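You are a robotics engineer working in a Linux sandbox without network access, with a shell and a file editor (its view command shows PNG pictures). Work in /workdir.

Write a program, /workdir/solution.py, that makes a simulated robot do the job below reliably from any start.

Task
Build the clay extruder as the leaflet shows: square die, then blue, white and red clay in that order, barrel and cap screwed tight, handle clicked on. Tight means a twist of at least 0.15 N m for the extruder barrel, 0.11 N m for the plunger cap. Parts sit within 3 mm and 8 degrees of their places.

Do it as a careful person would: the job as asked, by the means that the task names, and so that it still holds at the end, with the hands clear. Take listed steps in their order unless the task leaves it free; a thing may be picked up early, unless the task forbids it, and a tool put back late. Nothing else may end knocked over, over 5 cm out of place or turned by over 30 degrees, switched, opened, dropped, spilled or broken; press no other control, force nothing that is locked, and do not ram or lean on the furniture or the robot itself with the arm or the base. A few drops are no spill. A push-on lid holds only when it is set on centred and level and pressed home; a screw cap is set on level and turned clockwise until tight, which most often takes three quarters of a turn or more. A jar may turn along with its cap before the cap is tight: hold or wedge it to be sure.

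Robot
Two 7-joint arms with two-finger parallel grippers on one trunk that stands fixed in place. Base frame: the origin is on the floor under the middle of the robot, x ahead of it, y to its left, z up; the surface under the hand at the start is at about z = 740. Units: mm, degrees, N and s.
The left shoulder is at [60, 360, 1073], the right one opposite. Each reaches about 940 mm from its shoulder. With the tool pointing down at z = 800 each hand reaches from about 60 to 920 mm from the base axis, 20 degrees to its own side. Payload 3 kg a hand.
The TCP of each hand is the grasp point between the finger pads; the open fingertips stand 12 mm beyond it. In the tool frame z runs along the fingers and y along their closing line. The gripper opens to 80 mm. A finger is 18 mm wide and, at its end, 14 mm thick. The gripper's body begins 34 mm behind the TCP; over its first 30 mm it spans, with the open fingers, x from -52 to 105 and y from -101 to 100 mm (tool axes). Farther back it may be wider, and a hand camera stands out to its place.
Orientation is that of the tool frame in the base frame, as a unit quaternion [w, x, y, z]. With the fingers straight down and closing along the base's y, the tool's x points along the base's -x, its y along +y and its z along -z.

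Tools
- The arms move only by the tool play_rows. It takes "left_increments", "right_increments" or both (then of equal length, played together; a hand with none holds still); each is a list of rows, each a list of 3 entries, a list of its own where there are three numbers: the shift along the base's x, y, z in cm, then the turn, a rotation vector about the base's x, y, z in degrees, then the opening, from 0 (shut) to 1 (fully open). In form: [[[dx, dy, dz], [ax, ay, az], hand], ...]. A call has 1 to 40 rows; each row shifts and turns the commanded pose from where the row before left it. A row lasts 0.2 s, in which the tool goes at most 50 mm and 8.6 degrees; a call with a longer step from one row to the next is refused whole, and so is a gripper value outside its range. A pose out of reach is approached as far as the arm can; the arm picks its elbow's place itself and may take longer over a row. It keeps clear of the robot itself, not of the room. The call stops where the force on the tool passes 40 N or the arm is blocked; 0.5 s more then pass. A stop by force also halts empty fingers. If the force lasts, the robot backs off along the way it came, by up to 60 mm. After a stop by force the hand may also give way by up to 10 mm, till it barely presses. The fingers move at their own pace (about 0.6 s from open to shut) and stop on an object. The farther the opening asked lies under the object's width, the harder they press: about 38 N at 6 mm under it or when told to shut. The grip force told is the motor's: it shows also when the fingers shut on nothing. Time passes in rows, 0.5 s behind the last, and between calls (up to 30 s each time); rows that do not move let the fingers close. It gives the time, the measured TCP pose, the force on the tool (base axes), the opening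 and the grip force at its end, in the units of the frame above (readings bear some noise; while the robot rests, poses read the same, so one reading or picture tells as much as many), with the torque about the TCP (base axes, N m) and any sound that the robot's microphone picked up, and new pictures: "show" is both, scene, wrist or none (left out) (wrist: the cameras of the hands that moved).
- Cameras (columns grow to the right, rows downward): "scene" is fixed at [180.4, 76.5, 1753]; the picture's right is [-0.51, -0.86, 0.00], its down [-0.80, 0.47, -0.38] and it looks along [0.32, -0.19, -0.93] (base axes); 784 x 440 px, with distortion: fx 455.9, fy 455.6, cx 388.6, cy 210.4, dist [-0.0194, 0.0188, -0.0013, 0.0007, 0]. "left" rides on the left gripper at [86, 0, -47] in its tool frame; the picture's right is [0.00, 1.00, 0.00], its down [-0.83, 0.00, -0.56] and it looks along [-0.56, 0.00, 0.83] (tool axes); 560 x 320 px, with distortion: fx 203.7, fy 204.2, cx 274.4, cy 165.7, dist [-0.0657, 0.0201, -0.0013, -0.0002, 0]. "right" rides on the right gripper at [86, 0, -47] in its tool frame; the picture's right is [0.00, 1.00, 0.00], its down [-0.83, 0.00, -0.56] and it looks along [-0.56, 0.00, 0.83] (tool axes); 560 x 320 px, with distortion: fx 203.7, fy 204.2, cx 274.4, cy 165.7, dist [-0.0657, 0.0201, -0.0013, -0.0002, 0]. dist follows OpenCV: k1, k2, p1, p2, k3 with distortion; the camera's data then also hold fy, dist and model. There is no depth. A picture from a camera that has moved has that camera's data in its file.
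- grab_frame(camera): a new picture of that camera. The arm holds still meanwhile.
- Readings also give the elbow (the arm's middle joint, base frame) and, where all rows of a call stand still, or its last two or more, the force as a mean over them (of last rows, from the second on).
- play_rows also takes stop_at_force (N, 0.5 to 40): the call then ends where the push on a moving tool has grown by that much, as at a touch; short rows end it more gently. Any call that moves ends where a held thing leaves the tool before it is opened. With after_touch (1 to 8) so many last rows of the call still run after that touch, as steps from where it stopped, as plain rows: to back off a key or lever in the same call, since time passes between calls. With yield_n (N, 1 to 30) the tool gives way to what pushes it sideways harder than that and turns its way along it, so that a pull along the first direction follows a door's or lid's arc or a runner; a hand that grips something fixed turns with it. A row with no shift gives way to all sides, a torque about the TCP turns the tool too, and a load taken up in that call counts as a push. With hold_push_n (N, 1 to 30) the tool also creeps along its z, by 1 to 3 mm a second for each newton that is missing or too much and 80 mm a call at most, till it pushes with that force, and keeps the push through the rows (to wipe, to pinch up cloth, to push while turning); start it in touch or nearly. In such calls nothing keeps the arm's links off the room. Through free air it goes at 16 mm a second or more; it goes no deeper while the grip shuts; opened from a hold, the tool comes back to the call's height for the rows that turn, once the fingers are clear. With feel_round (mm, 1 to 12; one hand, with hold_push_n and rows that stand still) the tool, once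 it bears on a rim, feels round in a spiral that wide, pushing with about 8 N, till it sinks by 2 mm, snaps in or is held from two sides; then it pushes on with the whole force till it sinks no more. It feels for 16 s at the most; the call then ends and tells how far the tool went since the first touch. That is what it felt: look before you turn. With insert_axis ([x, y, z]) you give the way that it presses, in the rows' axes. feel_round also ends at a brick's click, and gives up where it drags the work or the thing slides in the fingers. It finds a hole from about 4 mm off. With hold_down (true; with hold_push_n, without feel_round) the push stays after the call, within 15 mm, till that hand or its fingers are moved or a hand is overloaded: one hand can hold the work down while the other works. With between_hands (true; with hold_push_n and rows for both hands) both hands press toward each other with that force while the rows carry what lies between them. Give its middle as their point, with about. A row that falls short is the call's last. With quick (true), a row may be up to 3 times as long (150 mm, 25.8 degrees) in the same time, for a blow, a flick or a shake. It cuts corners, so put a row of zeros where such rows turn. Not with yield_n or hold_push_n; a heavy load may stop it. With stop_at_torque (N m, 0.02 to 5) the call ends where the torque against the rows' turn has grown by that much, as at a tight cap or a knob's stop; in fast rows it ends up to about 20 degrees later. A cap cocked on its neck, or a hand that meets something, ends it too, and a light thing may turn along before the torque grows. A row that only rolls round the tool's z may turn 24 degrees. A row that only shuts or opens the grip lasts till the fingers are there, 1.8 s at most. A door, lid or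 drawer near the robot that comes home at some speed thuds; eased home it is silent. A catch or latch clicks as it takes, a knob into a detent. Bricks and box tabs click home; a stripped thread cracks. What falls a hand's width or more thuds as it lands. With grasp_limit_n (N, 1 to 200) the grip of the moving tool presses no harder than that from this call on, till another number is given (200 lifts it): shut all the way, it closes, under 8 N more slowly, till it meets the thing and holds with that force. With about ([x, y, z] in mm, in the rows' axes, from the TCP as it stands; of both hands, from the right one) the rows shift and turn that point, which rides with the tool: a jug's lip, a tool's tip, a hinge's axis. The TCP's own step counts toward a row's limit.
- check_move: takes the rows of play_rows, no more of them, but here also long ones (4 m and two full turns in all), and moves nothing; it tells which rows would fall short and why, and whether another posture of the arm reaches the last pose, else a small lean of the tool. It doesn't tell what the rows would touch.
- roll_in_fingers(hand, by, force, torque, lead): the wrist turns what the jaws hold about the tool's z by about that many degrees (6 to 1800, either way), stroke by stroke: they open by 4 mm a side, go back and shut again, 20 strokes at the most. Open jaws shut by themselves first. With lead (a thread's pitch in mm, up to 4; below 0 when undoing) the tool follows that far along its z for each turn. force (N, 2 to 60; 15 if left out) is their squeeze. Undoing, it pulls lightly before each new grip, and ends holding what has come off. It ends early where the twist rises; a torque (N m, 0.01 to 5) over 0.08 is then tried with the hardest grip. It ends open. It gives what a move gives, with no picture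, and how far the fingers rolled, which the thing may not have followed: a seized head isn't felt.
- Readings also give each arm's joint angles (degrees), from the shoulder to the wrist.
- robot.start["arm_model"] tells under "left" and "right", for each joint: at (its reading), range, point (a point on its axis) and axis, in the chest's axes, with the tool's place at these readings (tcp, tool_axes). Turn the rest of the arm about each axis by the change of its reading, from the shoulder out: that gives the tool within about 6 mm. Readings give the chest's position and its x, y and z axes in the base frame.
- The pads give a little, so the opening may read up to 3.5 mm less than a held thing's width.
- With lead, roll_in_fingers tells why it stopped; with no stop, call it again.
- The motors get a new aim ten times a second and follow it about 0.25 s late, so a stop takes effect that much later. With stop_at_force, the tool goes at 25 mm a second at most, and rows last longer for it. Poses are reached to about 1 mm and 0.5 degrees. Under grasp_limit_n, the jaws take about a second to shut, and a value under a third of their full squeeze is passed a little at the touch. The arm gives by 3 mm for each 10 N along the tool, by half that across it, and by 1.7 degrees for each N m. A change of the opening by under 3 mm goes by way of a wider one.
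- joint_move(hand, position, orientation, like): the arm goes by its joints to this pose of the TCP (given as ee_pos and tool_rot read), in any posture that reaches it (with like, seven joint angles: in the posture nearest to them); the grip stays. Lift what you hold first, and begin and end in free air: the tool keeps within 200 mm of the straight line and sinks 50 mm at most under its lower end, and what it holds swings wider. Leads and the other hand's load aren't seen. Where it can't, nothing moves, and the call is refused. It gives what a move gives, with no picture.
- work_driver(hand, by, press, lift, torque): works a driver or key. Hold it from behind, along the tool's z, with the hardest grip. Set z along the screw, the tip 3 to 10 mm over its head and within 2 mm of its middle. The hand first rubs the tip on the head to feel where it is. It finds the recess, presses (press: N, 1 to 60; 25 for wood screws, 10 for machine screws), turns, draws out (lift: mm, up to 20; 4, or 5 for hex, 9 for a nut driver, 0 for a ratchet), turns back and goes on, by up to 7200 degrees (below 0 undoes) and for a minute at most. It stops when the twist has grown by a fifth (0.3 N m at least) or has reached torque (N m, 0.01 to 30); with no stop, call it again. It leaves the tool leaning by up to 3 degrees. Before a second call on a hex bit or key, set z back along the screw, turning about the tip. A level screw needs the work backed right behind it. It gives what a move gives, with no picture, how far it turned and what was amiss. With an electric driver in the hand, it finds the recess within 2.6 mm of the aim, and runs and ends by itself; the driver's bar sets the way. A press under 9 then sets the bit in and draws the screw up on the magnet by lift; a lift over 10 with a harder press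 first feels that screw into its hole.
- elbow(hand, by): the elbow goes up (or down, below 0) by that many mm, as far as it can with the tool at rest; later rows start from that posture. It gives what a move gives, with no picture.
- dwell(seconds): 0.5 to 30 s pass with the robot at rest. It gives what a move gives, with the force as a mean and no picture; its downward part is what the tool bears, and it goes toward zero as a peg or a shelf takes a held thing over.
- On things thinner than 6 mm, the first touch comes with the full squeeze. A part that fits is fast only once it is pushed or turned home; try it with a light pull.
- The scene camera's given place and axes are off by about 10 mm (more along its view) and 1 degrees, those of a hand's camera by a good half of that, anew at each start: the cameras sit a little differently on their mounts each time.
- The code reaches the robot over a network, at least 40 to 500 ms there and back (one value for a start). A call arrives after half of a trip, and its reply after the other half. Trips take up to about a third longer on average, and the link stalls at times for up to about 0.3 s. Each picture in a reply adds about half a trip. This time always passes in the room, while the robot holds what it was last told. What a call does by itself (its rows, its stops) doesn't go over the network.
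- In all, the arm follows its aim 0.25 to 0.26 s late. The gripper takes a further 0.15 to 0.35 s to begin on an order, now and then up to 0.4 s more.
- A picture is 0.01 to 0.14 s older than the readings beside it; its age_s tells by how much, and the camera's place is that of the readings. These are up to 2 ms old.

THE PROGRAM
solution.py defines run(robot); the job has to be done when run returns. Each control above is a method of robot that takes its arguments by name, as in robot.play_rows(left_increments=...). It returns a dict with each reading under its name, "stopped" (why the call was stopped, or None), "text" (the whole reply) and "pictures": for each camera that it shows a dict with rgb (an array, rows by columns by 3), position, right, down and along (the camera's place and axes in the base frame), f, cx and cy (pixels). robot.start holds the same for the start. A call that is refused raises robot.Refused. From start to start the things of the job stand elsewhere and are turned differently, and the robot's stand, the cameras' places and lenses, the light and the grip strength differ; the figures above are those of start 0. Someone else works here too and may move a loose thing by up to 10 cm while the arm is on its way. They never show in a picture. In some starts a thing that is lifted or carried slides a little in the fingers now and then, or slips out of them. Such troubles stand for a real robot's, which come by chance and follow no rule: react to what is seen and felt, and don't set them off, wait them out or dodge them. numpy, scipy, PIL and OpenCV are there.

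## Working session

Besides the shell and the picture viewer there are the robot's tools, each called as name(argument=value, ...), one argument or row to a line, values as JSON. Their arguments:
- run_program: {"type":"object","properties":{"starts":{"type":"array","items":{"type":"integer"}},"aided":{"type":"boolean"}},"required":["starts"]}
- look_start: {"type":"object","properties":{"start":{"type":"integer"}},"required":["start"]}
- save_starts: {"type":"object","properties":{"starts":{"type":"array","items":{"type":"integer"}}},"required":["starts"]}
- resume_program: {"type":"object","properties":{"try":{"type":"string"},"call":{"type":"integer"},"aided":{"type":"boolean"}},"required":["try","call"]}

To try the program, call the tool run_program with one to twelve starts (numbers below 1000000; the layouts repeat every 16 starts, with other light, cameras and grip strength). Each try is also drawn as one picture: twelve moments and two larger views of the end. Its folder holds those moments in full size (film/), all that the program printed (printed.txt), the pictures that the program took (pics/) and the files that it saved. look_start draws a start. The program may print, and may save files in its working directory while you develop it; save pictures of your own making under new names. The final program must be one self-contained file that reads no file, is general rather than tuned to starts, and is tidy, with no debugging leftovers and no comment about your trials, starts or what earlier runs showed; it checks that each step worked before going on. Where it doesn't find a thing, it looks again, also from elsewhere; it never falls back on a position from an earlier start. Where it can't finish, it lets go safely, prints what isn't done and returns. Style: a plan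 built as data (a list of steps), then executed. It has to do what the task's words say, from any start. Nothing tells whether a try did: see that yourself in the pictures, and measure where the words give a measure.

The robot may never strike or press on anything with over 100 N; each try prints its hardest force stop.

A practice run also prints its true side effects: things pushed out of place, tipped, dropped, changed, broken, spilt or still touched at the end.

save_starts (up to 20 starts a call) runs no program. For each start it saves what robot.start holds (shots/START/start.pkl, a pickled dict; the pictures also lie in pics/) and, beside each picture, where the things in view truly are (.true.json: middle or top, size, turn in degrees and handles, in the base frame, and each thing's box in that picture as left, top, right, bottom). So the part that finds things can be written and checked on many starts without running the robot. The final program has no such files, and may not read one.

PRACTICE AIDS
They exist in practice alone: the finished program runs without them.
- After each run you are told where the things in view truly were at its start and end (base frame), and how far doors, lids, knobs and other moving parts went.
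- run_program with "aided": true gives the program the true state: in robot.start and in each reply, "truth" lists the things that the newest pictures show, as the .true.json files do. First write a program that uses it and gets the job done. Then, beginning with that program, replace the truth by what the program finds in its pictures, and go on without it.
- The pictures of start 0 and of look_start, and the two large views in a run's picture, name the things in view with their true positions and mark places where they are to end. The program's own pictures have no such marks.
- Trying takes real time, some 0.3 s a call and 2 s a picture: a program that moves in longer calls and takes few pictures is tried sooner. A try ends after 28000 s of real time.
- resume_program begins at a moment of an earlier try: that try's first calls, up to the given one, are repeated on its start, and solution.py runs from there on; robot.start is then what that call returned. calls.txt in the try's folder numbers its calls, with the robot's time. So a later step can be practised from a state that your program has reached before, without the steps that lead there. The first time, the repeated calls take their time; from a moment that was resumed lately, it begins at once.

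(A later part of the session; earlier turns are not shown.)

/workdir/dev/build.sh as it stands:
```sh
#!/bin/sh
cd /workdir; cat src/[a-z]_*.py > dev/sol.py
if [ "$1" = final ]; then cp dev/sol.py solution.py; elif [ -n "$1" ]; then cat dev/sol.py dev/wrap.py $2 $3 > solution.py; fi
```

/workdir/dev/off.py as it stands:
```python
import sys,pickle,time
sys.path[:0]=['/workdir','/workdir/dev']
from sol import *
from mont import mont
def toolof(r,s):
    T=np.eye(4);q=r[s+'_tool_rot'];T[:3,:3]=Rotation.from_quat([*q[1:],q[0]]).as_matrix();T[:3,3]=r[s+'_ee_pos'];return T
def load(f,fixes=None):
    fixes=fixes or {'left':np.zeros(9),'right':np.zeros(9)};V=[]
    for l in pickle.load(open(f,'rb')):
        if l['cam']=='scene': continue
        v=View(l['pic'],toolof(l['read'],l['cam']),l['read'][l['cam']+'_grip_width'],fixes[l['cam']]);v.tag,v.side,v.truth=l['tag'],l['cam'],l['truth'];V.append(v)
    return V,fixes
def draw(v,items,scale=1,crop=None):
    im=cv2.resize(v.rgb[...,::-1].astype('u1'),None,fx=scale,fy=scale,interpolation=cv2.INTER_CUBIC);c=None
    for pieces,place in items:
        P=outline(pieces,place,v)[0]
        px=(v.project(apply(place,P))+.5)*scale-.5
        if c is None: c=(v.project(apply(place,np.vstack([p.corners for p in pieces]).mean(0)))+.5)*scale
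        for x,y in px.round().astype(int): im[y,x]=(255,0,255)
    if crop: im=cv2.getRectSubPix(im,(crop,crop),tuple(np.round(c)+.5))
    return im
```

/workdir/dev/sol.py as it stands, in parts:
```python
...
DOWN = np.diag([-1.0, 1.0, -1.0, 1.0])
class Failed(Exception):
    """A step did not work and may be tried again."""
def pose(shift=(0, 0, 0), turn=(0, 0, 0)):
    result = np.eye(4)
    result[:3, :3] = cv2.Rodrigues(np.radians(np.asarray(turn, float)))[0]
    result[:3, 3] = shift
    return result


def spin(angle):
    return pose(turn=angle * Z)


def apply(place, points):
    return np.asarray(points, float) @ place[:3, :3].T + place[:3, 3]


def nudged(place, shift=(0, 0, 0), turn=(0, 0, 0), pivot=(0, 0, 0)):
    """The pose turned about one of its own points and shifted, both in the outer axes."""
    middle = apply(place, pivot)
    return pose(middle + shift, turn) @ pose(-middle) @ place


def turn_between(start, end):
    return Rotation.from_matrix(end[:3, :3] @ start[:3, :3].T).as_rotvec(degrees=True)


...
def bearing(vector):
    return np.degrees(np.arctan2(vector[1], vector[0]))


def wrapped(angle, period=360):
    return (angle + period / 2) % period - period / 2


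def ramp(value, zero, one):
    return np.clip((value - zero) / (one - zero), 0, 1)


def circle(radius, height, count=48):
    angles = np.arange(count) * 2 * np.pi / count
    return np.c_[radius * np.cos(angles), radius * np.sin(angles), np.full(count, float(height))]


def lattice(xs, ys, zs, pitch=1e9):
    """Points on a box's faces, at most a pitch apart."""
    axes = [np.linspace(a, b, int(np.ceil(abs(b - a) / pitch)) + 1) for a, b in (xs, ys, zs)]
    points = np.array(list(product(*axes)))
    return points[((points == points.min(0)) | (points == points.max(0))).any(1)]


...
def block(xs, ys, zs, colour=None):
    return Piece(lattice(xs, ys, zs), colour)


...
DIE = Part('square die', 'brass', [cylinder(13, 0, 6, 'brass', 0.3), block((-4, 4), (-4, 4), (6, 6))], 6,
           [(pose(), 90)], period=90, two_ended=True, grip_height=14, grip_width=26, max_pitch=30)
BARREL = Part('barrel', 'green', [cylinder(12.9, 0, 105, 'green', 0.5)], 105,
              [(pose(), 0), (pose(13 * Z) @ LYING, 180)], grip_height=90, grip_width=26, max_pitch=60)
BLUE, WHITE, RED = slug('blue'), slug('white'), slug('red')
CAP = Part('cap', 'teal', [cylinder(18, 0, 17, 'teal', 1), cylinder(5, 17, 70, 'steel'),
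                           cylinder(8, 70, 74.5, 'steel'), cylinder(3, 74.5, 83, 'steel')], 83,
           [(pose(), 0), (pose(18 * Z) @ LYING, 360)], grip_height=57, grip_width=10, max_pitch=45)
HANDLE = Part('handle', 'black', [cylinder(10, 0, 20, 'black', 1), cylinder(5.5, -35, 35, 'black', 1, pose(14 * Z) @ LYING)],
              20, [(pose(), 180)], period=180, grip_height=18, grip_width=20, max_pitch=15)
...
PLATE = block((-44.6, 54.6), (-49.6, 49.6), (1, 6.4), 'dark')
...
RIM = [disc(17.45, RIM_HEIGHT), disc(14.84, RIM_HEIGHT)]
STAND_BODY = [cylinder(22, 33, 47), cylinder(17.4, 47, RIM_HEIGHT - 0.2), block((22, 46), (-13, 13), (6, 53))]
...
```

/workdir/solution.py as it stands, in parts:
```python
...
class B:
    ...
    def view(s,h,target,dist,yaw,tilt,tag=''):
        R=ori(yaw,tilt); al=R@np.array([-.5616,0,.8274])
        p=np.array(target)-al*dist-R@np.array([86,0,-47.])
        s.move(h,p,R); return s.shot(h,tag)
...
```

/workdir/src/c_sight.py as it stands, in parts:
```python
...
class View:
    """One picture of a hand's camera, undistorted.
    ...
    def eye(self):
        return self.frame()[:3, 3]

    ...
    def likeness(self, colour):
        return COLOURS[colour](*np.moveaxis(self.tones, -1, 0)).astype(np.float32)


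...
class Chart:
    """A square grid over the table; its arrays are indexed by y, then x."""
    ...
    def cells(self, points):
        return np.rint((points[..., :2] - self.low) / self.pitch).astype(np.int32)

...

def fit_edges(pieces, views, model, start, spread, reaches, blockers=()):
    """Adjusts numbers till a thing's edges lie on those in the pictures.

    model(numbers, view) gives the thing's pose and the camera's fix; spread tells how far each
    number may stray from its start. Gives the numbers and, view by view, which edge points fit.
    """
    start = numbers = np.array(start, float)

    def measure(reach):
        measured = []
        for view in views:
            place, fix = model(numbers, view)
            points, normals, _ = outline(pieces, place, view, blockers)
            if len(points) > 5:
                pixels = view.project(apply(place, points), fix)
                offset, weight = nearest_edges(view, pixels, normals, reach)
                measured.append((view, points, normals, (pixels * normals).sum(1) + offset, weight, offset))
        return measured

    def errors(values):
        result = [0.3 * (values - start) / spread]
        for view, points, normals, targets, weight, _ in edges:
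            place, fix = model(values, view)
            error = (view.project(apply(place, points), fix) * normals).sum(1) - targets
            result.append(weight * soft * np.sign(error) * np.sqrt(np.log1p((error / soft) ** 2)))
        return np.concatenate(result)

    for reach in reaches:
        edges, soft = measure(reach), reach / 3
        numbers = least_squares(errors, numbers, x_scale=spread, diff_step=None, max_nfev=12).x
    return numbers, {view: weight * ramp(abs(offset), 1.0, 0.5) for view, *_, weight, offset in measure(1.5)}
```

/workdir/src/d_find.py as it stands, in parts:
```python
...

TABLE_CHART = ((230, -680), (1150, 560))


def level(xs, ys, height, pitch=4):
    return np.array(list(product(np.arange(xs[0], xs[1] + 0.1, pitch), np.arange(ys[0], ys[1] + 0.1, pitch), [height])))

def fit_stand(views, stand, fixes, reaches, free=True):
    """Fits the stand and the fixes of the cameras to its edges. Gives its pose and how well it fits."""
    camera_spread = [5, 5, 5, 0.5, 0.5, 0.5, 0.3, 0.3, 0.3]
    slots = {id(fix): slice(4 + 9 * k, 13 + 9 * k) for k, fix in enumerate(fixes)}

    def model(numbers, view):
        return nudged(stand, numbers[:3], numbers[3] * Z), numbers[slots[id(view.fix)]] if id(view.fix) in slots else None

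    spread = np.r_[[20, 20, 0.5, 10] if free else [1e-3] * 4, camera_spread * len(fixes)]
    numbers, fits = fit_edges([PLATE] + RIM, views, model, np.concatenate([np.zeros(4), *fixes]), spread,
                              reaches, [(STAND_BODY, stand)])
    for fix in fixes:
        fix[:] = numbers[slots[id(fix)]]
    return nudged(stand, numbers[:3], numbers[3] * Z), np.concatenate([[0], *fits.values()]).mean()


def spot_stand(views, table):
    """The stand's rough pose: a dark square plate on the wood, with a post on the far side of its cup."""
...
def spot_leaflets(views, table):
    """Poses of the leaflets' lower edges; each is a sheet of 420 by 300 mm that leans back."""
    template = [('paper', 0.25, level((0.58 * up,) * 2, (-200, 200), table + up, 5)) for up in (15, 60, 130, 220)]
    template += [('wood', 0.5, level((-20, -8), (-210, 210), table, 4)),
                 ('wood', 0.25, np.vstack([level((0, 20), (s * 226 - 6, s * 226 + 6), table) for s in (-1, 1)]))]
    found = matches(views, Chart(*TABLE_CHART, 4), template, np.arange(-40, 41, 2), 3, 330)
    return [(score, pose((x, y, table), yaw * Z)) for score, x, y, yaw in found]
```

View /tmp/m.png

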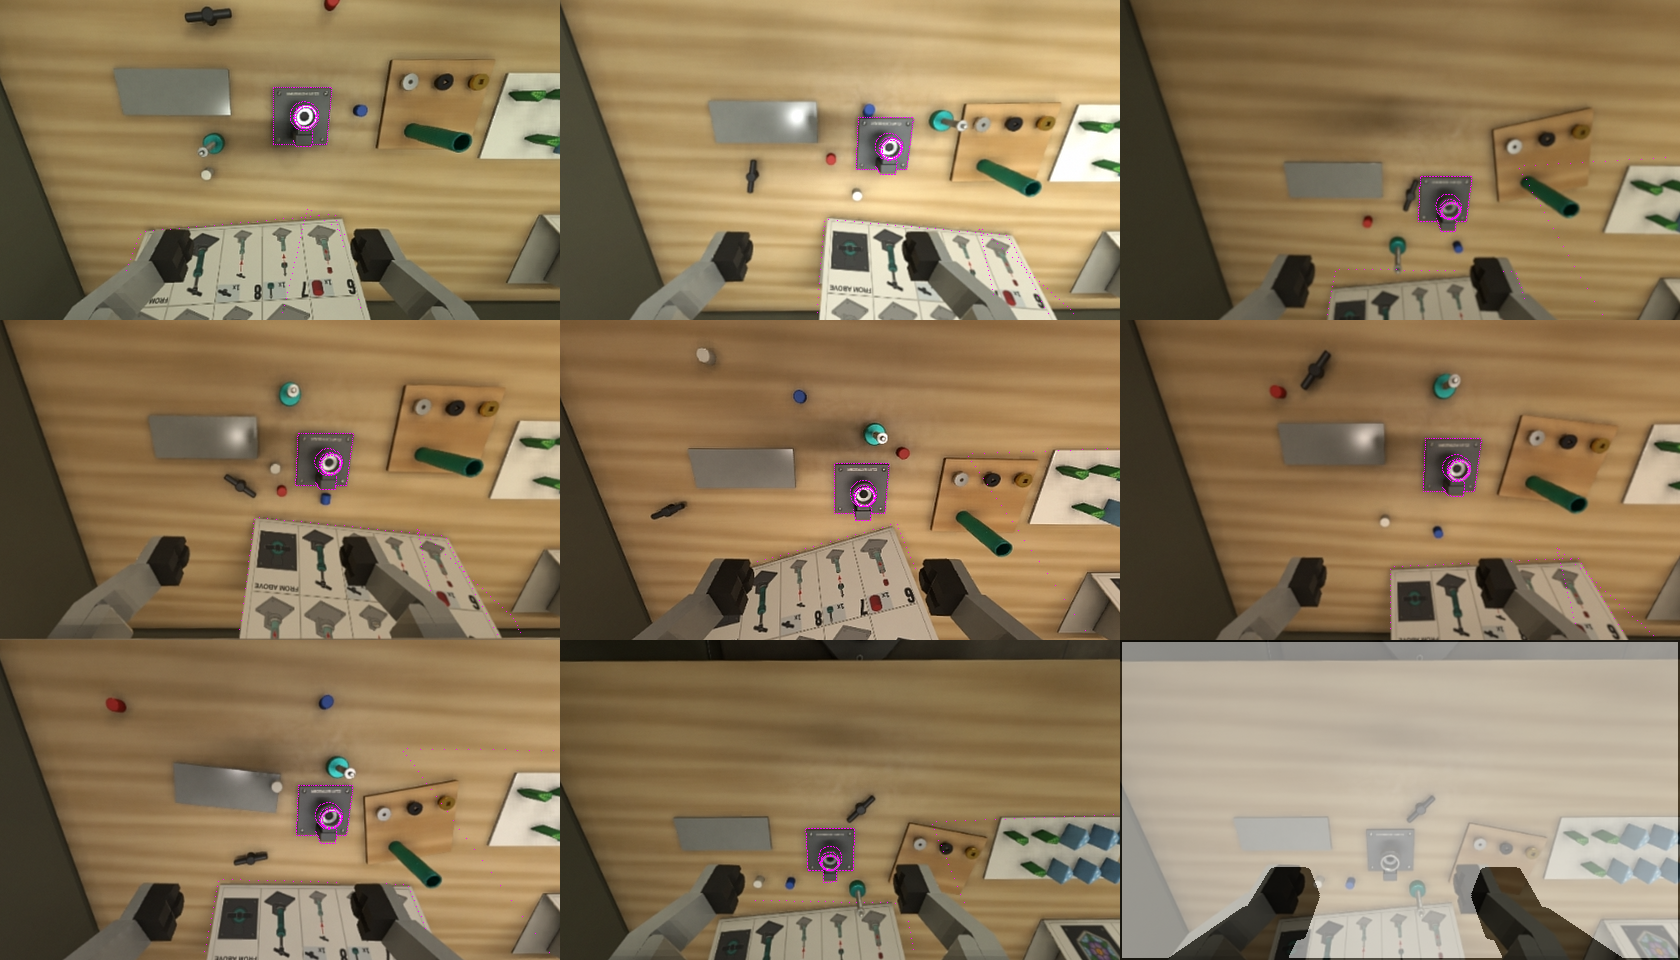

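```bash
cd /workdir
cat > src/e_motion.py <<'E'
# ---------------------------------------------------------------------------- moving

FULL_OPENING = 80.0
REACH = 706.0          # from the shoulder to the middle of the wrist, short of the stretched arm
HAND_POINTS = np.vstack([
    lattice((-19, 19), (-101, 101), (-35, -35), 17), lattice((-27, 27), (-101, 101), (-62, -90), 17),
    lattice((-53, -28), (-20, 20), (-85, -45), 14),                                    # plug
    lattice((74, 92), (-22, 22), (-84, -45), 15), lattice((106, 106), (-22, 22), (-84, -62), 15),    # camera
    lattice((45, 60), (-10, 10), (-80, -58), 15),                                      # its stalk
    lattice((-80, -25), (-75, 75), (-150, -105), 17), circle(48, -100, 18), circle(50, -150, 18),
    circle(55, -200, 18)])
BALL = np.vstack([circle(np.sin(a), -np.cos(a), max(1, int(20 * np.sin(a)))) for a in np.radians([0, 20, 40, 60, 85])])


def finger_points(opening):
    points = np.vstack([lattice((-9, 9), (0, 14), (12, 12), 3.5), lattice((-9, 9), (0, 15), (-6, 3), 5),
                        lattice((-10, 10), (5, 23), (-15, -15), 5), lattice((-11, 11), (8, 30), (-25, -25), 5)])
    points[:, 1] += opening / 2
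    return np.vstack([points, points * (1, -1, 1)])


def carried(tools, points):
    return np.einsum('nij,kj->nki', tools[:, :3, :3], points) + tools[:, None, :3, 3]


def unit(vectors):
    return vectors / (norm(vectors, axis=-1, keepdims=True) + 1e-9)


def square_to(vectors, axes):
    return vectors - (vectors * axes).sum(-1, keepdims=True) * axes


def leaning(leans):
    return Rotation.from_rotvec(np.c_[leans, np.zeros(len(leans))], degrees=True)


def tools_at(stations):
    """Tool poses from stations: x, y, z, the yaw, and the lean from upright about x and y."""
    tools = np.tile(DOWN, (len(stations), 1, 1))
    turns = leaning(stations[:, 4:]) * Rotation.from_rotvec(np.outer(stations[:, 3], Z), degrees=True)
    tools[:, :3, :3] = turns.as_matrix() @ DOWN[:3, :3]
    tools[:, :3, 3] = stations[:, :3]
    return tools


def between(start, end, shift, turn):
    """Stations from after the start to the end, at most that shift and turn apart."""
    step = end - start
    count = max(1, np.ceil(norm(step[:3]) / shift), np.ceil(norm(step[3:]) / turn))
    return start + np.outer(np.arange(1, count + 1) / count, step)


class Relief:
    """The heights of all that stands on the table, grown by a narrow, a middling and a wide margin."""
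    chart = Chart(*TABLE_CHART, 2)

    def __init__(self, ground, backdrop, things):
        self.heights = np.full(backdrop.shape, ground, np.float32)
        for pieces, place in things:
            for piece in pieces:
                corners, layer = apply(place, piece.corners), np.zeros_like(self.heights)
                cv2.fillConvexPoly(layer, cv2.convexHull(self.chart.cells(corners)), float(corners[:, 2].max()))
                np.maximum(self.heights, layer, out=self.heights)
        everything = np.maximum(self.heights, backdrop)
        tall = np.where(backdrop > ground + UNKNOWN_HEIGHT + 1, everything, self.heights)
        self.for_fingers = [self.grown(tall, margin) + 1.5 for margin in (2, 6, 12)]
        self.for_body = [self.grown(everything, margin) + lift for margin, lift in ((12, 6), (20, 8), (32, 9))]

    def grown(self, heights, margin):
        size = 2 * int(margin / self.chart.pitch) + 1
        return cv2.dilate(heights, cv2.getStructuringElement(cv2.MORPH_ELLIPSE, (size, size)))

    def room(self, fingers, body, headroom=0.0):
        """For each set of points, how many of the three margins it keeps."""
        def above(heights, points):
            return (points[..., 2] > self.chart.read(heights, points) + headroom).all(1)
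        return np.sum([above(fine, fingers) & above(coarse, body)
                       for fine, coarse in zip(self.for_fingers, self.for_body)], 0)


class Arm:
    """One arm with its hand and camera. readings is shared between the arms."""

    def __init__(self, robot, side, readings):
        self.robot, self.side, self.readings = robot, side, readings
        self.sign = 1 if side == 'left' else -1
        self.shoulder = np.add(robot.start['chest position'], robot.start['arm_model'][side]['point'][0])
        self.opening = FULL_OPENING
        self.load = None       # (part, its pose in the tool's frame)
        self.fix = np.zeros(9)
        self.mount = inv(self.tool) @ View(robot.start['pictures'][side], self.tool, FULL_OPENING, self.fix).given

    def read(self, name):
        return np.array(self.readings[f'{self.side}_{name}'], float)

    @property
    def tool(self):
        w, x, y, z = self.read('tool_rot')
        return pose(self.read('ee_pos'), Rotation.from_quat([x, y, z, w]).as_rotvec(degrees=True))

    @property
    def width(self):
        return float(self.read('grip_width'))

    def picture(self):
        return View(self.robot.grab_frame(camera=self.side)['pictures'][self.side], self.tool, self.width, self.fix)

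    # What the arm can do

    def middle_yaw(self, positions):
        """The yaw at which the last joint is in the middle of its range."""
        return bearing((positions - self.shoulder).T) - 45 * self.sign

    def stations(self, tools):
        axes, positions = tools[:, :3, 2], tools[:, :3, 3]
        leans = (unit(np.cross(-Z, axes)) * np.degrees(np.arccos(np.clip(-axes[:, 2:], -1, 1))))[:, :2]
        yaws, middle = bearing(-leaning(leans).inv().apply(tools[:, :3, 0]).T), self.middle_yaw(positions)
        return np.c_[positions, middle + wrapped(yaws - middle), leans]

    @property
    def station(self):
        station = self.stations(self.tool[None])[0]
        by_joint = bearing(station[:3] - self.shoulder) - self.read('joint angles')[6]
        station[3] = by_joint + wrapped(station[3] - by_joint)
        return station

    def wrist_and_elbow(self, tools):
        axes = tools[:, :3, 2]
        head = tools[:, :3, 3] - 207 * axes
        inward, elbow = unit((self.shoulder - head) * (1, 1, 0)), self.shoulder
        for _ in range(2):
            wrist = head + 88 * unit(square_to(unit(elbow - head) + 0.3 * inward, axes))
            span = norm(wrist - self.shoulder, axis=1, keepdims=True)
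            line, along = (wrist - self.shoulder) / span, (span ** 2 + 327 ** 2 - 393 ** 2) / (2 * span)
            rise = np.sqrt(np.maximum(327 ** 2 - along ** 2, 0))
            elbow = self.shoulder + line * along + unit(square_to(Z, line)) * rise
        return wrist, elbow

    def strain(self, stations, relief, opening, headroom=0.0, load=None):
        """How awkward each station is: infinite where it is out of reach or something is in the way."""
        tools = tools_at(stations)
        wrist, elbow = self.wrist_and_elbow(tools)
        forearm = unit(elbow - wrist)
        inner = self.sign * unit(np.cross(forearm, tools[:, :3, 2]) + 0.3 * np.cross(forearm, -Z))
        balls = [(wrist, 52), (wrist + 80 * inner, 50), (wrist + 80 * inner + 80 * forearm, 45),
                 (wrist + 40 * inner + 160 * forearm, 55), (wrist + 240 * forearm, 60)]
        body = np.concatenate([carried(tools, HAND_POINTS)] + [c[:, None] + r * BALL for c, r in balls], 1)
        if load:
            corners = np.vstack([piece.corners[::6] for piece in load[0].pieces])
            body = np.concatenate([body, carried(tools, apply(load[1], corners))], 1)
        room = relief.room(carried(tools, finger_points(opening)), body, headroom)
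        span = norm(wrist - self.shoulder, axis=1)
        twist, lean = abs(stations[:, 3] - self.middle_yaw(stations[:, :3])), norm(stations[:, 4:], axis=1)
        cost = (np.array([np.inf, 5, 1.5, 0])[room] + (lean / 20) ** 1.5 + 3 * ramp(span, REACH - 30, REACH)
                + 2 * ramp(twist, 100, 148))
        return np.where((span < REACH) & (span > 260) & (twist < 148) & (lean < 52), cost, np.inf)

    def route(self, start, end, relief, opening, load=None):
        """Corners of a free way between two stations: straight up, across and straight down."""
        hub = (start + end) / 2 * (1, 1, 1, 1, 0, 0)
        hub[:2] = self.shoulder[:2] + 480 * unit(hub[:2] - self.shoulder[:2])
        for by_hub, height in product((False, True), np.arange(min(start[2], end[2]), 1120, 15)):
            corners = np.array([start, hub, end] if by_hub else [start, end])
            corners[:, 2] = np.maximum(corners[:, 2], height)
            way = np.vstack([corners[:1]] + [between(a, b, 10, 4) for a, b in zip(corners, corners[1:])])
            tight = self.strain(way, relief, opening, 8, load) == np.inf
            if not tight.any() or not (tight & (abs(way - start).max(1) > 0)).any() and height > start[2] + 60:
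                return [*corners, end]
        return None

    def rows(self, tools):
        steps = zip([self.tool, *tools], tools)
        return {f'{self.side}_increments': [[((b - a)[:3, 3] / 10).tolist(), turn_between(a, b).tolist(),
                                             self.opening / FULL_OPENING] for a, b in steps]}

    def can_follow(self, corners):
        corners = [self.station, *corners]
        way = np.vstack([between(a, b, 400, 45) for a, b in zip(corners, corners[1:])])
        try:
            reply = self.robot.check_move(**self.rows(tools_at(way)))
        except self.robot.Refused:
            return False
        return not any('fall short' in key for key in reply)

    # Doing it

    def call(self, control, **arguments):
        reply = getattr(self.robot, control)(**arguments)
        self.readings.update(reply)
        if self.load and self.width < 4:
            name, self.load = self.load[0].name, None
            raise Failed(f'the {name} slipped out of the fingers')
        return reply

    def play(self, tools, **options):
        return self.call('play_rows', **self.rows(tools), **options)

    def follow(self, corners):
        """Runs through free air from corner to corner."""
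        corners = [self.station, *corners]
        way = [station for a, b in zip(corners, corners[1:]) if abs(b - a).max() > 0.01
               for station in (*between(a, b, 22 if self.load else 35, 7), b)]
        for first in range(0, len(way), 40):
            stopped = self.play(tools_at(np.array(way[first:first + 40])))['stopped']
            if stopped:
                raise Failed(f'the {self.side} arm was stopped: {stopped}')
        miss = abs(self.station - corners[-1])
        if max(miss[:3].max() / 8, miss[3:].max() / 5) > 1:
            raise Failed(f'the {self.side} arm fell short')

    def glide(self, goal, step=10.0, **options):
        """Goes straight to a pose nearby."""
        start = self.tool
        shift, turn = (goal - start)[:3, 3], turn_between(start, goal)
        count = int(max(1, np.ceil(norm(shift) / step), np.ceil(norm(turn) / 6)))
        return self.play([nudged(start, shift * k / count, turn * k / count) for k in range(1, count + 1)], **options)

    def settle(self, goal, tolerance, point=(0, 0, 0)):
        """Trims the pose till that point of the tool is right: the joints stick by about a millimetre."""
        for _ in range(8):
            tool = self.tool
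            miss, turn = apply(goal, point) - apply(tool, point), turn_between(tool, goal)
            if norm(miss[:2]) < tolerance and abs(miss[2]) < 2 * tolerance and norm(turn) < 1:
                return
            self.glide(nudged(tool, 0.8 * miss, 0.7 * turn, point))

    def set_opening(self, opening, squeeze=200):
        self.opening = min(opening, FULL_OPENING)
        self.play([self.tool] * 3, grasp_limit_n=squeeze)


E
cat > src/f_cell.py <<'E'
# ---------------------------------------------------------------------------- the workplace

class Workplace:
    """What is known of the table, and the ways to look at it and to move over it."""

    def __init__(self, robot):
        readings = dict(robot.start)
        self.arms = [Arm(robot, side, readings) for side in ('right', 'left')]
        self.table = TABLE_GUESS
        self.stand = self.backdrop = self.bare = None
        self.fixtures = []     # (pieces, pose) of the things that stay where they are
        self.places = {}       # part -> pose, as last seen

    def things(self, without=None):
        return self.fixtures + [(part.pieces, place) for part, place in self.places.items() if part is not without]

    def relief(self, without=None, more=()):
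        return Relief(self.table, self.backdrop, self.things(without) + list(more))

    def map_table(self, views):
        """Maps the bare wood, and bounds the heights of leaflets, walls and things unknown."""
        chart = Relief.chart
        wood, seen = chart.layer(views, [view.likeness('wood') for view in views], self.table)
        self.bare = (wood > 0.6) & (seen > 0.1)
        top = cv2.morphologyEx(self.bare.astype(np.uint8), cv2.MORPH_OPEN, np.ones((15, 15)))
        _, labels, sizes, _ = cv2.connectedComponentsWithStats(top)
        cv2.fillConvexPoly(top, cv2.convexHull(cv2.findNonZero(np.uint8(labels == 1 + sizes[1:, 4].argmax()))), 1)
        grid = np.stack(np.meshgrid(*[np.arange(n) for n in chart.size]), -1) * chart.pitch + chart.low
        front = np.percentile(grid[top > 0][:, 0], 3)
        self.backdrop = np.where(wood > 0.3, self.table, self.table + UNKNOWN_HEIGHT).astype(np.float32)
        self.backdrop[(top == 0) & (grid[..., 0] > front + 60) & (grid[..., 1] < 0)] = 2000
        for leaflet in spot_leaflets(views, self.table):
            back, side = np.moveaxis((grid - leaflet[:2, 3]) @ leaflet[:2, :2], -1, 0)
            sheet = np.where((abs(side) < 220) & (back < 200), self.table + np.minimum(1.8 * (back + 8), 280), 0)
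            np.maximum(self.backdrop, sheet, out=self.backdrop)

    def park(self, arm):
        """Takes an arm up and out of the way."""
        home = np.array([400, 410 * arm.sign, 1080, 0, 0, 0.0])
        if abs(arm.station - home).max() > 10:
            if self.backdrop is None:
                arm.follow([home])
            else:
                arm.follow(arm.route(arm.station, home, self.relief(), arm.opening, arm.load)
                           or [arm.station + 120 * np.eye(6)[2], home])

    def make_way(self, arm):
        for other in self.arms:
            if other is not arm:
                self.park(other)

    def go(self, arm, stations, relief):
        """Goes to the first of the stations to which there is a free way that the arm can follow."""
        self.make_way(arm)
        for station in stations:
            corners = arm.route(arm.station, station, relief, max(arm.opening, arm.width), arm.load)
            if corners and arm.can_follow(corners):
                return arm.follow(corners)
        raise Failed(f'no free way for the {arm.side} arm')

    def look(self, arm, target, yaw=0, pitch=0, distance=150, relief=None, unlike=None):
        """A picture of the target, from the free viewpoint that is nearest to the one wished for.

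        With unlike, an earlier view, the new one is from another direction.
        """
        relief = relief or self.relief()
        options = np.array(list(product(np.arange(-180, 180, 20), (-34, -17, 0, 15, 30, 45), (1, 1.2, 1.5, 2, 2.6))))
        tools = np.array([spin(yaw + a) @ pose(turn=-b * Y) @ DOWN for a, b, _ in options])
        cameras = tools @ arm.mount @ pose(arm.fix[:3])
        sights = -cameras[:, :3, 2]
        tools[:, :3, 3] = target + sights * distance * options[:, 2:] - cameras[:, :3, 3]
        stations = arm.stations(tools)
        cost = (arm.strain(stations, relief, FULL_OPENING, 15) / 2 + abs(options[:, 0]) / 40
                + abs(options[:, 1] - pitch) / 12 + 5 * (options[:, 2] - 1))
        lines = target + sights[:, None] * np.arange(25, distance, 5)[:, None]
        cost += 8 * (lines[..., 2] < relief.chart.read(relief.for_fingers[2], lines)).any(1)
        if unlike:
            cost += 6 * ramp(np.degrees(np.arccos(np.clip(sights @ unit(unlike.eye - target), -1, 1))), 40, 15)
        best = [k for k in np.argsort(cost)[:25] if cost[k] < np.inf]
        arm.opening = FULL_OPENING
        self.go(arm, stations[best], relief)
        return arm.picture()

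    def sweep(self, arm, spots):
        """Pictures from high over the table; each spot is x, y and the pitch of the hand."""
        self.make_way(arm)
        arm.opening, views = FULL_OPENING, []
        for x, y, pitch in spots:
            station = np.array([x, y, SWEEP_HEIGHT, 0, 0, -pitch])
            if self.backdrop is None:
                arm.follow([station])
            else:
                self.go(arm, [station], self.relief())
            views.append(arm.picture())
        return views

    def survey(self):
        right, left = self.arms
        line = [(440, -20), (600, -15), (740, 0)]
        views = self.sweep(right, [(x, -380, p) for x, p in line] + [(x, -130, p) for x, p in line[::-1]])
        return views + self.sweep(left, [(x, 140, p) for x, p in line[::-1]])

    def measure_stand(self, views):
        """Finds the stand and, from close pictures of it, where each hand's camera truly sits."""
        fixes = [arm.fix for arm in self.arms]
        self.stand, score = spot_stand(views, self.table)
        if score < 0.35:
            raise Failed('the stand is not in sight')
        self.stand, _ = fit_stand(views, self.stand, fixes, (5, 4, 3, 2))
        self.map_table(views)
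        tallest = [([block((-2e3, 2e3), (-2e3, 2e3), (0, 120))], self.stand)]
        relief, close = Relief(self.table, self.backdrop, tallest), []
        relief.for_fingers[2] = relief.for_fingers[1]
        for arm in self.arms[::-1]:
            for yaw, pitch, distance in ((100, 0, 190), (50, -34, 210), (0, 15, 220), (-50, -17, 190), (-100, 0, 190)):
                wish = wrapped(arm.middle_yaw(self.stand[:3, 3]) + 1.2 * yaw)
                close.append(self.look(arm, apply(self.stand, 50 * Z), wish, pitch, distance, relief))
                self.stand, _ = fit_stand(views + close, self.stand, fixes, (6, 3))
        self.stand, fit = fit_stand(views + close, self.stand, fixes, (3, 2, 1.5, 1.5))
        self.fixtures = [([PLATE] + STAND_BODY, self.stand)]
        return close


E
python3 - <<'E'
import re
p='/workdir/src/d_find.py';s=open(p).read()
s=s.replace("TABLE_CHART = ((230, -680), (1150, 560))","TABLE_CHART = ((230, -680), (1150, 560))\nTABLE_GUESS = 740.0\nSWEEP_HEIGHT = 1045.0\nUNKNOWN_HEIGHT = 45.0  # allowed for whatever lies on the table and is not recognised")
s=s.replace("return [(score, pose((x, y, table), yaw * Z)) for score, x, y, yaw in found]","return [pose((x, y, table), yaw * Z) for score, x, y, yaw in found if score > 1.3]")
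s=s.replace("camera_spread = [5, 5, 5,","camera_spread = [6, 6, 10,")
s=s.replace("""    def model(numbers, view):
        return nudged(stand, numbers[:3], numbers[3] * Z), numbers[slots[id(view.fix)]] if id(view.fix) in slots else None

    spread = np.r_[[20, 20, 0.5, 10] if free else [1e-3] * 4, camera_spread * len(fixes)]
    numbers, fits = fit_edges([PLATE] + RIM, views, model, np.concatenate([np.zeros(4), *fixes]), spread,
                              reaches, [(STAND_BODY, stand)])
    for fix in fixes:
        fix[:] = numbers[slots[id(fix)]]
    return nudged(stand, numbers[:3], numbers[3] * Z), np.concatenate([[0], *fits.values()]).mean()
""","""    def model(numbers, view):
        return pose(numbers[:3], numbers[3] * Z), numbers[slots[id(view.fix)]]

    start = np.concatenate([stand[:3, 3], [bearing(stand[:, 0])], *fixes])
    usual = np.r_[start[:2], TABLE_GUESS, start[3], np.zeros(9 * len(fixes))]
    numbers, fits = fit_edges([PLATE] + RIM, views, model, start, np.r_[20, 20, 0.1, 10, camera_spread * len(fixes)],
                              reaches, [(STAND_BODY, stand)], usual)
    for fix in fixes:
        fix[:] = numbers[slots[id(fix)]]
    return pose(numbers[:3], numbers[3] * Z), np.concatenate([[0], *fits.values()]).mean()
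""").replace("reaches, free=True)","reaches)")
open(p,'w').write(s)
p='/workdir/src/c_sight.py';s=open(p).read()
s=s.replace("reaches, blockers=()):\n    \"\"\"Adjusts","reaches, blockers=(), usual=None):\n    \"\"\"Adjusts")
s=s.replace("    start = numbers = np.array(start, float)\n","    numbers = np.array(start, float)\n    usual = numbers if usual is None else usual\n")
s=s.replace("(values - start) / spread","(values - usual) / spread").replace("number may stray from its start.","number may stray from its usual value, or else from its start.\n   ")
s=s.replace("""            place, fix = model(numbers, view)
            points, normals, _""","""            place, fix = model(numbers, view)
            points, normals, _""").replace(", diff_step=None","")
open(p,'w').write(s)
E
cat > dev/wrap.py <<'E'

# ---- dev wrapper
import pickle as _pk, traceback as _tb, time as _time
_LOG=[]; _OUT=open('out.txt','w')
def note(*a):
    print(*a,file=_OUT); _OUT.flush()
class _Proxy:
    def __init__(s,r): s._r=r; s.start=r.start; s.Refused=r.Refused; s.n=0; s.last=dict(r.start); s.truth={}; s.tag=''; _LOG.append(('start',{},r.start,''))
    def __getattr__(s,name):
        def f(**k):
            s.n+=1
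            try: rep=getattr(s._r,name)(**k)
            except s._r.Refused as e:
                _LOG.append((name,k,('refused',str(e)),s.tag)); note(f'[{s.n}]',name,'REFUSED',e); raise
            _LOG.append((name,k,rep,s.tag))
            o={a:b for a,b in k.items() if 'increm' not in a}
            side=k.get('hand') or k.get('camera') or ('left' if 'left_increments' in k else 'right')
            if name=='grab_frame':
                note(f'[{s.n}] PIC',side,[(t['name'][:8],t['centre'],t['yaw'],t['tilt']) for t in rep.get('truth') or [] if any(w in t['name'] for w in('square','slug','barrel','cap','handle')) and s.truth.get(t['name']+str(t['centre']))!=(t['yaw'],t['tilt'])])
                for t in rep.get('truth') or []: s.truth[t['name']+str(t['centre'])]=(t['yaw'],t['tilt'])
            elif name=='check_move':
                if any('fall' in a for a in rep): note(f'[{s.n}] check',rep['text'][:260].replace('\n',' '))
            else:
                ex={a:b for a,b in rep.items() if not a.startswith(('left','right','chest','text','truth','pictures','stops so far')) and a!='t' and b is not None}
                note(f'[{s.n}] {rep["t"]:.0f}s',name[:4],side[0],len(k.get(side+'_increments',[])),o or '',rep[side+'_ee_pos'],'F',rep[side+'_force'],'Tz',rep[side+'_ft_torque'][2],'w',rep[side+'_grip_width'],ex or '')
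            return rep
        return f
_run=run
def run(robot):
    global _P
    _P=_Proxy(robot); t=_time.time(); c=_time.process_time()
    try: globals().get('experiment',_run)(_P)
    except BaseException:
        note(_tb.format_exc()); print(_tb.format_exc()[-600:])
    finally:
        _pk.dump(_LOG,open('calls.pkl','wb')); print('calls',_P.n,'real',round(_time.time()-t),'cpu',round(_time.process_time()-c))
E
cat > dev/x1.py <<'E'
def experiment(robot):
    w=Workplace(robot); robot.tag='survey'
    views=w.survey(); robot.tag='stand'
    close=w.measure_stand(views)
    print('stand',w.stand[:3,3].round(1),[a.fix.round(1).tolist() for a in w.arms])
    T={}
    for n,k,rep,tag in _LOG:
        if isinstance(rep,dict):
            for t in rep.get('truth') or []: T[t['name'],tuple(t['centre'])]=t
    slugs=[BLUE,WHITE,RED]
    for (n,c),t in T.items():
        part={'square die':DIE,'extruder barrel':BARREL,'plunger cap':CAP,'tee handle':HANDLE}.get(n)
        if n=='clay slug' and slugs: part=slugs.pop()
        if part: w.places[part]=pose(np.array(c)-part.length/2*Z,t['yaw']*Z)
    for part,place in w.places.items():
        c=apply(place,part.length/2*Z); robot.tag='part %d %d %d'%tuple(c)
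        arm=w.arms[1] if c[1]>60 else w.arms[0]
        try:
            v=w.look(arm,c,-40,0,140+part.length/2); w.look(arm,c,40,0,140+part.length/2,unlike=v)
        except Failed as e: print(part.name,e)
    for a in w.arms: w.park(a)
E
cat > src/z_run.py <<'E'
def run(robot):
    pass
E
dev/build.sh dev dev/x1.py; python3 -c "
import ast;ast.parse(open('solution.py').read())"
```

```text
(no output)
```

run_program(
  starts=[7],
  aided=true,
)

```text
start 7: the program ran to its end; ended at 48 s after 31 calls; force stops 0; side effects: none; picture: runs/012_start7/film.png
truly, at the start (base frame, mm): square die middle [763.0, 162.0, 761.0], turned -102.0 degrees; clay slug middle [844.0, -220.0, 750.0], turned 9.0 degrees; clay slug middle [840.0, -290.0, 750.0], turned -153.0 degrees; clay slug middle [811.0, -388.0, 750.0], turned 142.0 degrees; extruder barrel middle [824.0, 61.0, 802.0], turned -102.0 degrees; plunger cap middle [862.0, -70.0, 781.0], turned 33.0 degrees; tee handle middle [668.0, -70.0, 750.0], turned 136.0 degrees; leaf rod middle [725.0, 238.0, 763.0], turned -103.0 degrees; triangle die middle [752.0, 106.0, 761.0], turned -102.0 degrees; round die middle [740.0, 50.0, 761.0], turned -102.0 degrees; leaf rod middle [725.0, 297.0, 763.0], turned -80.0 degrees; die board middle [791.0, 98.0, 755.0], turned -102.0 degrees; leaf rod middle [800.0, 297.0, 763.0], turned -91.0 degrees; filler rod middle [725.0, 356.0, 763.0], turned -97.0 degrees; clay work tile middle [765.0, 355.0, 743.0], turned -90.0 degrees; filler rod middle [805.0, 356.0, 763.0], turned -90.0 degrees
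truly, at the end (base frame, mm): square die middle [763.0, 162.0, 761.0], turned -102.0 degrees; clay slug middle [844.0, -220.0, 750.0], turned 9.0 degrees; clay slug middle [840.0, -290.0, 750.0], turned -153.0 degrees; clay slug middle [811.0, -388.0, 750.0], turned 142.0 degrees; extruder barrel middle [824.0, 61.0, 802.0], turned -102.0 degrees; plunger cap middle [862.0, -70.0, 781.0], turned 33.0 degrees; tee handle middle [668.0, -70.0, 750.0], turned 136.0 degrees; round die middle [740.0, 50.0, 761.0], turned -102.0 degrees; triangle die middle [752.0, 106.0, 761.0], turned -102.0 degrees; die board middle [791.0, 98.0, 755.0], turned -102.0 degrees; small tile middle [725.0, -350.0, 743.0], turned -90.0 degrees; leaflet middle [1027.0, -184.0, 873.0], turned -83.0 degrees; leaf rod middle [725.0, 238.0, 763.0], turned -103.0 degrees; leaf rod middle [725.0, 297.0, 763.0], turned -80.0 degrees; leaf rod middle [800.0, 297.0, 763.0], turned -91.0 degrees
and(views)
  File "solution.py", line 797, in measure_stand
    close.append(self.look(arm, apply(self.stand, 50 * Z), wish, pitch, distance, relief))
                 ~~~~~~~~~^^^^^^^^^^^^^^^^^^^^^^^^^^^^^^^^^^^^^^^^^^^^^^^^^^^^^^^^^^^^^^^
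  File "solution.py", line 761, in look
    self.go(arm, stations[best], relief)
    ~~~~~~~^^^^^^^^^^^^^^^^^^^^^^^^^^^^^
  File "solution.py", line 738, in go
    return arm.follow(corners)
           ~~~~~~~~~~^^^^^^^^^
  File "solution.py", line 658, in follow
    raise Failed(f'the {self.side} arm fell short')
<run_path>.Failed: the left arm fell short

calls 31 real 33 cpu 4
```

```bash
cd /workdir; cut -c1-220 runs/012_start7/out.txt | sed -n '17,34p'; python3 - <<'E'
import pickle,numpy as np
L=pickle.load(open('runs/012_start7/calls.pkl','rb'))
for n,k,r,t in L[-2:]:
    print(n,{a:(len(b),np.round(np.sum([x[1] for x in b],0),1)) if 'incr' in a else b for a,b in k.items()}); print(r['text'][:900]); print(list(r))
E
```

```text
[17] 27s play l 5  [598.7, 139.2, 1045.0] F [-0.4, 0.3, 0.2] Tz -0.01 w 80.2 
[18] PIC left []
[19] 29s play l 6  [440.6, 139.6, 1044.1] F [-0.1, 0.1, 0.4] Tz 0.03 w 80.2 
[20] PIC left []
[22] 35s play l 13  [686.8, -130.5, 910.4] F [-0.6, -0.2, 0.5] Tz 0.01 w 80.2 
[23] PIC left []
[25] 38s play l 4  [704.0, -112.5, 898.9] F [-0.1, -0.7, -0.3] Tz 0.04 w 80.2 
[26] PIC left []
[28] 42s play l 10  [747.1, -59.2, 908.6] F [-0.5, 0.0, 0.1] Tz 0.0 w 80.2 
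[29] PIC left []
[31] 48s play l 19  [750.2, -123.1, 896.1] F [-0.1, 0.0, 0.3] Tz -0.02 w 80.2 
Traceback (most recent call last):
  File "solution.py", line 837, in run
    try: globals().get('experiment',_run)(_P)
         ~~~~~~~~~~~~~~~~~~~~~~~~~~~~~~~~^^^^
  File "solution.py", line 845, in experiment
    close=w.measure_stand(views)
  File "solution.py", line 797, in measure_stand
check_move {'left_increments': (5, array([  27.7,  -33.4, -114.4]))}
every row is in reach
['stopped', 'text', 'every row is in reach', 'truth', 'pictures']
play_rows {'left_increments': (19, array([  28. ,  -33.9, -114.2]))}
t: 47.5
left_ee_pos: [750.2, -123.1, 896.1]
left_tool_rot: [0.024, 0.974, -0.171, 0.147]
left_force: [-0.1, 0.0, 0.3]
left_ft_torque: [-0.01, 0.0, -0.02]
left_grip_width: 80.2
left_gripper_force: 0.0
left_joint angles: [18.7, 66.3, 34.6, 51.5, -43.1, 55.2, -148.5]
left_elbow: [344.4, 215.7, 1137.5]
right_ee_pos: [401.0, -409.3, 1078.9]
right_tool_rot: [-0.002, 0.0, 1.0, 0.0]
right_force: [0.4, 0.1, -0.6]
right_ft_torque: [-0.01, -0.01, -0.01]
right_grip_width: 80.1
right_gripper_force: 0.1
right_joint angles: [2.1, -37.8, -9.4, 152.3, -6.4, 65.4, -2.6]
right_elbow: [-66.8, -377.8, 1375.6]
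left joints allow a turn about the tool's z of: [60.0, -280.0]
chest position: [0.0, 0.0, 1073.1]
chest axes: [[1.0, 0.0, 0.0], [0.0, 1.0, -0.0001], [0.0, 0.0001, 1.0]]
['stopped', 'text', 't', 'left_ee_pos', 'left_tool_rot', 'left_force', 'left_ft_torque', 'left_grip_width', 'left_gripper_force', 'left_joint angles', 'left_elbow', 'right_ee_pos', 'right_tool_rot', 'right_force', 'right_ft_torque', 'right_grip_width', 'right_gripper_force', 'right_joint angles', 'right_elbow', "left joints allow a turn about the tool's z of", 'chest position', 'chest axes', 'truth', 'pictures']
```

```bash
cd /workdir; sed -i "s/by_joint = bearing(station\[:3\] - self.shoulder) - self.read('joint angles')\[6\]/by_joint = bearing(station[:3] - self.shoulder) + self.sign * self.read('joint angles')[6]/; s/return not any('fall short' in key for key in reply)/return 'every row is in reach' in reply['text']/" src/e_motion.py; dev/build.sh dev dev/x1.py
```

```text
(no output)
```

run_program(
  starts=[7,10],
  aided=true,
)

```text
start 7: the program ran to its end; ended at 150 s after 91 calls; force stops 0; side effects: none; picture: runs/013_start7/film.png
truly, at the start (base frame, mm): square die middle [763.0, 162.0, 761.0], turned -102.0 degrees; clay slug middle [844.0, -220.0, 750.0], turned 9.0 degrees; clay slug middle [840.0, -290.0, 750.0], turned -153.0 degrees; clay slug middle [811.0, -388.0, 750.0], turned 142.0 degrees; extruder barrel middle [824.0, 61.0, 802.0], turned -102.0 degrees; plunger cap middle [862.0, -70.0, 781.0], turned 33.0 degrees; tee handle middle [668.0, -70.0, 750.0], turned 136.0 degrees; leaf rod middle [725.0, 238.0, 763.0], turned -103.0 degrees; triangle die middle [752.0, 106.0, 761.0], turned -102.0 degrees; round die middle [740.0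, 50.0, 761.0], turned -102.0 degrees; leaf rod middle [725.0, 297.0, 763.0], turned -80.0 degrees; die board middle [791.0, 98.0, 755.0], turned -102.0 degrees; leaf rod middle [800.0, 297.0, 763.0], turned -91.0 degrees; filler rod middle [725.0, 356.0, 763.0], turned -97.0 degrees; clay work tile middle [765.0, 355.0, 743.0], turned -90.0 degrees; filler rod middle [805.0, 356.0, 763.0], turned -90.0 degrees
truly, at the end (base frame, mm): square die middle [763.0, 162.0, 761.0], turned -102.0 degrees; clay slug middle [844.0, -220.0, 750.0], turned 9.0 degrees; clay slug middle [840.0, -290.0, 750.0], turned -153.0 degrees; clay slug middle [811.0, -388.0, 750.0], turned 142.0 degrees; extruder barrel middle [824.0, 61.0, 802.0], turned -102.0 degrees; plunger cap middle [862.0, -70.0, 781.0], turned 33.0 degrees; tee handle middle [668.0, -70.0, 750.0], turned 136.0 degrees
stand [ 760.5 -130.2  740.1] [[8.4, 2.4, -7.5, -0.2, -0.1, 0.2, -0.3, -0.3, -0.3], [4.6, 1.5, -3.0, 0.0, -0.3, 0.2, -0.3, 0.1, -0.6]]
square die the right arm was stopped: stopped in row 15 (right hand): the arm was blocked; the commanded pose is now the measured one
calls 91 real 95 cpu 8

start 10: the program ran to its end; ended at 112 s after 84 calls; force stops 0; side effects: none; picture: runs/013_start10/film.png
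truly, at the start (base frame, mm): square die middle [571.0, 200.0, 761.0], turned -112.0 degrees; clay slug middle [661.0, -418.0, 750.0], turned 131.0 degrees; clay slug middle [627.0, -278.0, 750.0], turned 73.0 degrees; clay slug middle [547.0, -204.0, 756.0], turned -53.0 degrees; extruder barrel middle [612.0, 89.0, 802.0], turned -112.0 degrees; plunger cap middle [657.0, -170.0, 781.0], turned 146.0 degrees; tee handle middle [679.0, -295.0, 750.0], turned 75.0 degrees; small tile middle [520.0, -243.0, 743.0], turned -87.0 degrees; triangle die middle [549.0, 148.0, 761.0], turned -112.0 degrees; leaf rod middle [525.0, 288.0, 763.0], turned -103.0 degrees; round die middle [527.0, 95.0, 761.0], turned -112.0 degrees; die board middle [586.0, 132.0, 755.0], turned -112.0 degrees; leaf rod middle [525.0, 347.0, 763.0], turned -80.0 degrees; leaf rod middle [600.0, 347.0, 763.0], turned -91.0 degrees; filler rod middle [525.0, 406.0, 763.0], turned -97.0 degrees; filler rod middle [605.0, 406.0, 763.0], turned -90.0 degrees
truly, at the end (base frame, mm): square die middle [571.0, 200.0, 761.0], turned -112.0 degrees; clay slug middle [661.0, -418.0, 750.0], turned 131.0 degrees; clay slug middle [627.0, -278.0, 750.0], turned 73.0 degrees; clay slug middle [547.0, -204.0, 756.0], turned -53.0 degrees; extruder barrel middle [612.0, 89.0, 802.0], turned -112.0 degrees; plunger cap middle [657.0, -170.0, 781.0], turned 146.0 degrees; tee handle middle [679.0, -295.0, 750.0], turned 75.0 degrees; filler rod middle [525.0, 406.0, 763.0], turned -97.0 degrees; filler rod middle [525.0, 463.0, 763.0], turned -85.0 degrees; leaf rod middle [525.0, 347.0, 763.0], turned -80.0 degrees; filler rod middle [525.0, 520.0, 763.0], turned -102.0 degrees; leaf rod middle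 [525.0, 288.0, 763.0], turned -103.0 degrees; clay work tile middle [565.0, 405.0, 743.0], turned -90.0 degrees; filler rod middle [605.0, 406.0, 763.0], turned -90.0 degrees; leaf rod middle [600.0, 347.0, 763.0], turned -91.0 degrees; filler rod middle [605.0, 463.0, 763.0], turned -91.0 degrees
stand [559.6 -79.6 740.2] [[-2.2, -3.0, -15.0, 0.2, 0.4, -0.4, 0.3, 0.2, -1.0], [0.4, 5.5, 2.6, -0.1, -0.5, 0.3, -0.3, 0.2, -0.7]]
square die the right arm was stopped: stopped in row 9 (right hand): the arm was blocked (forearm on something outside); the commanded pose is now the measured one
barrel the right arm was stopped: stopped in row 11 (right hand): the arm was blocked; the commanded pose is now the measured one
calls 84 real 80 cpu 8
```

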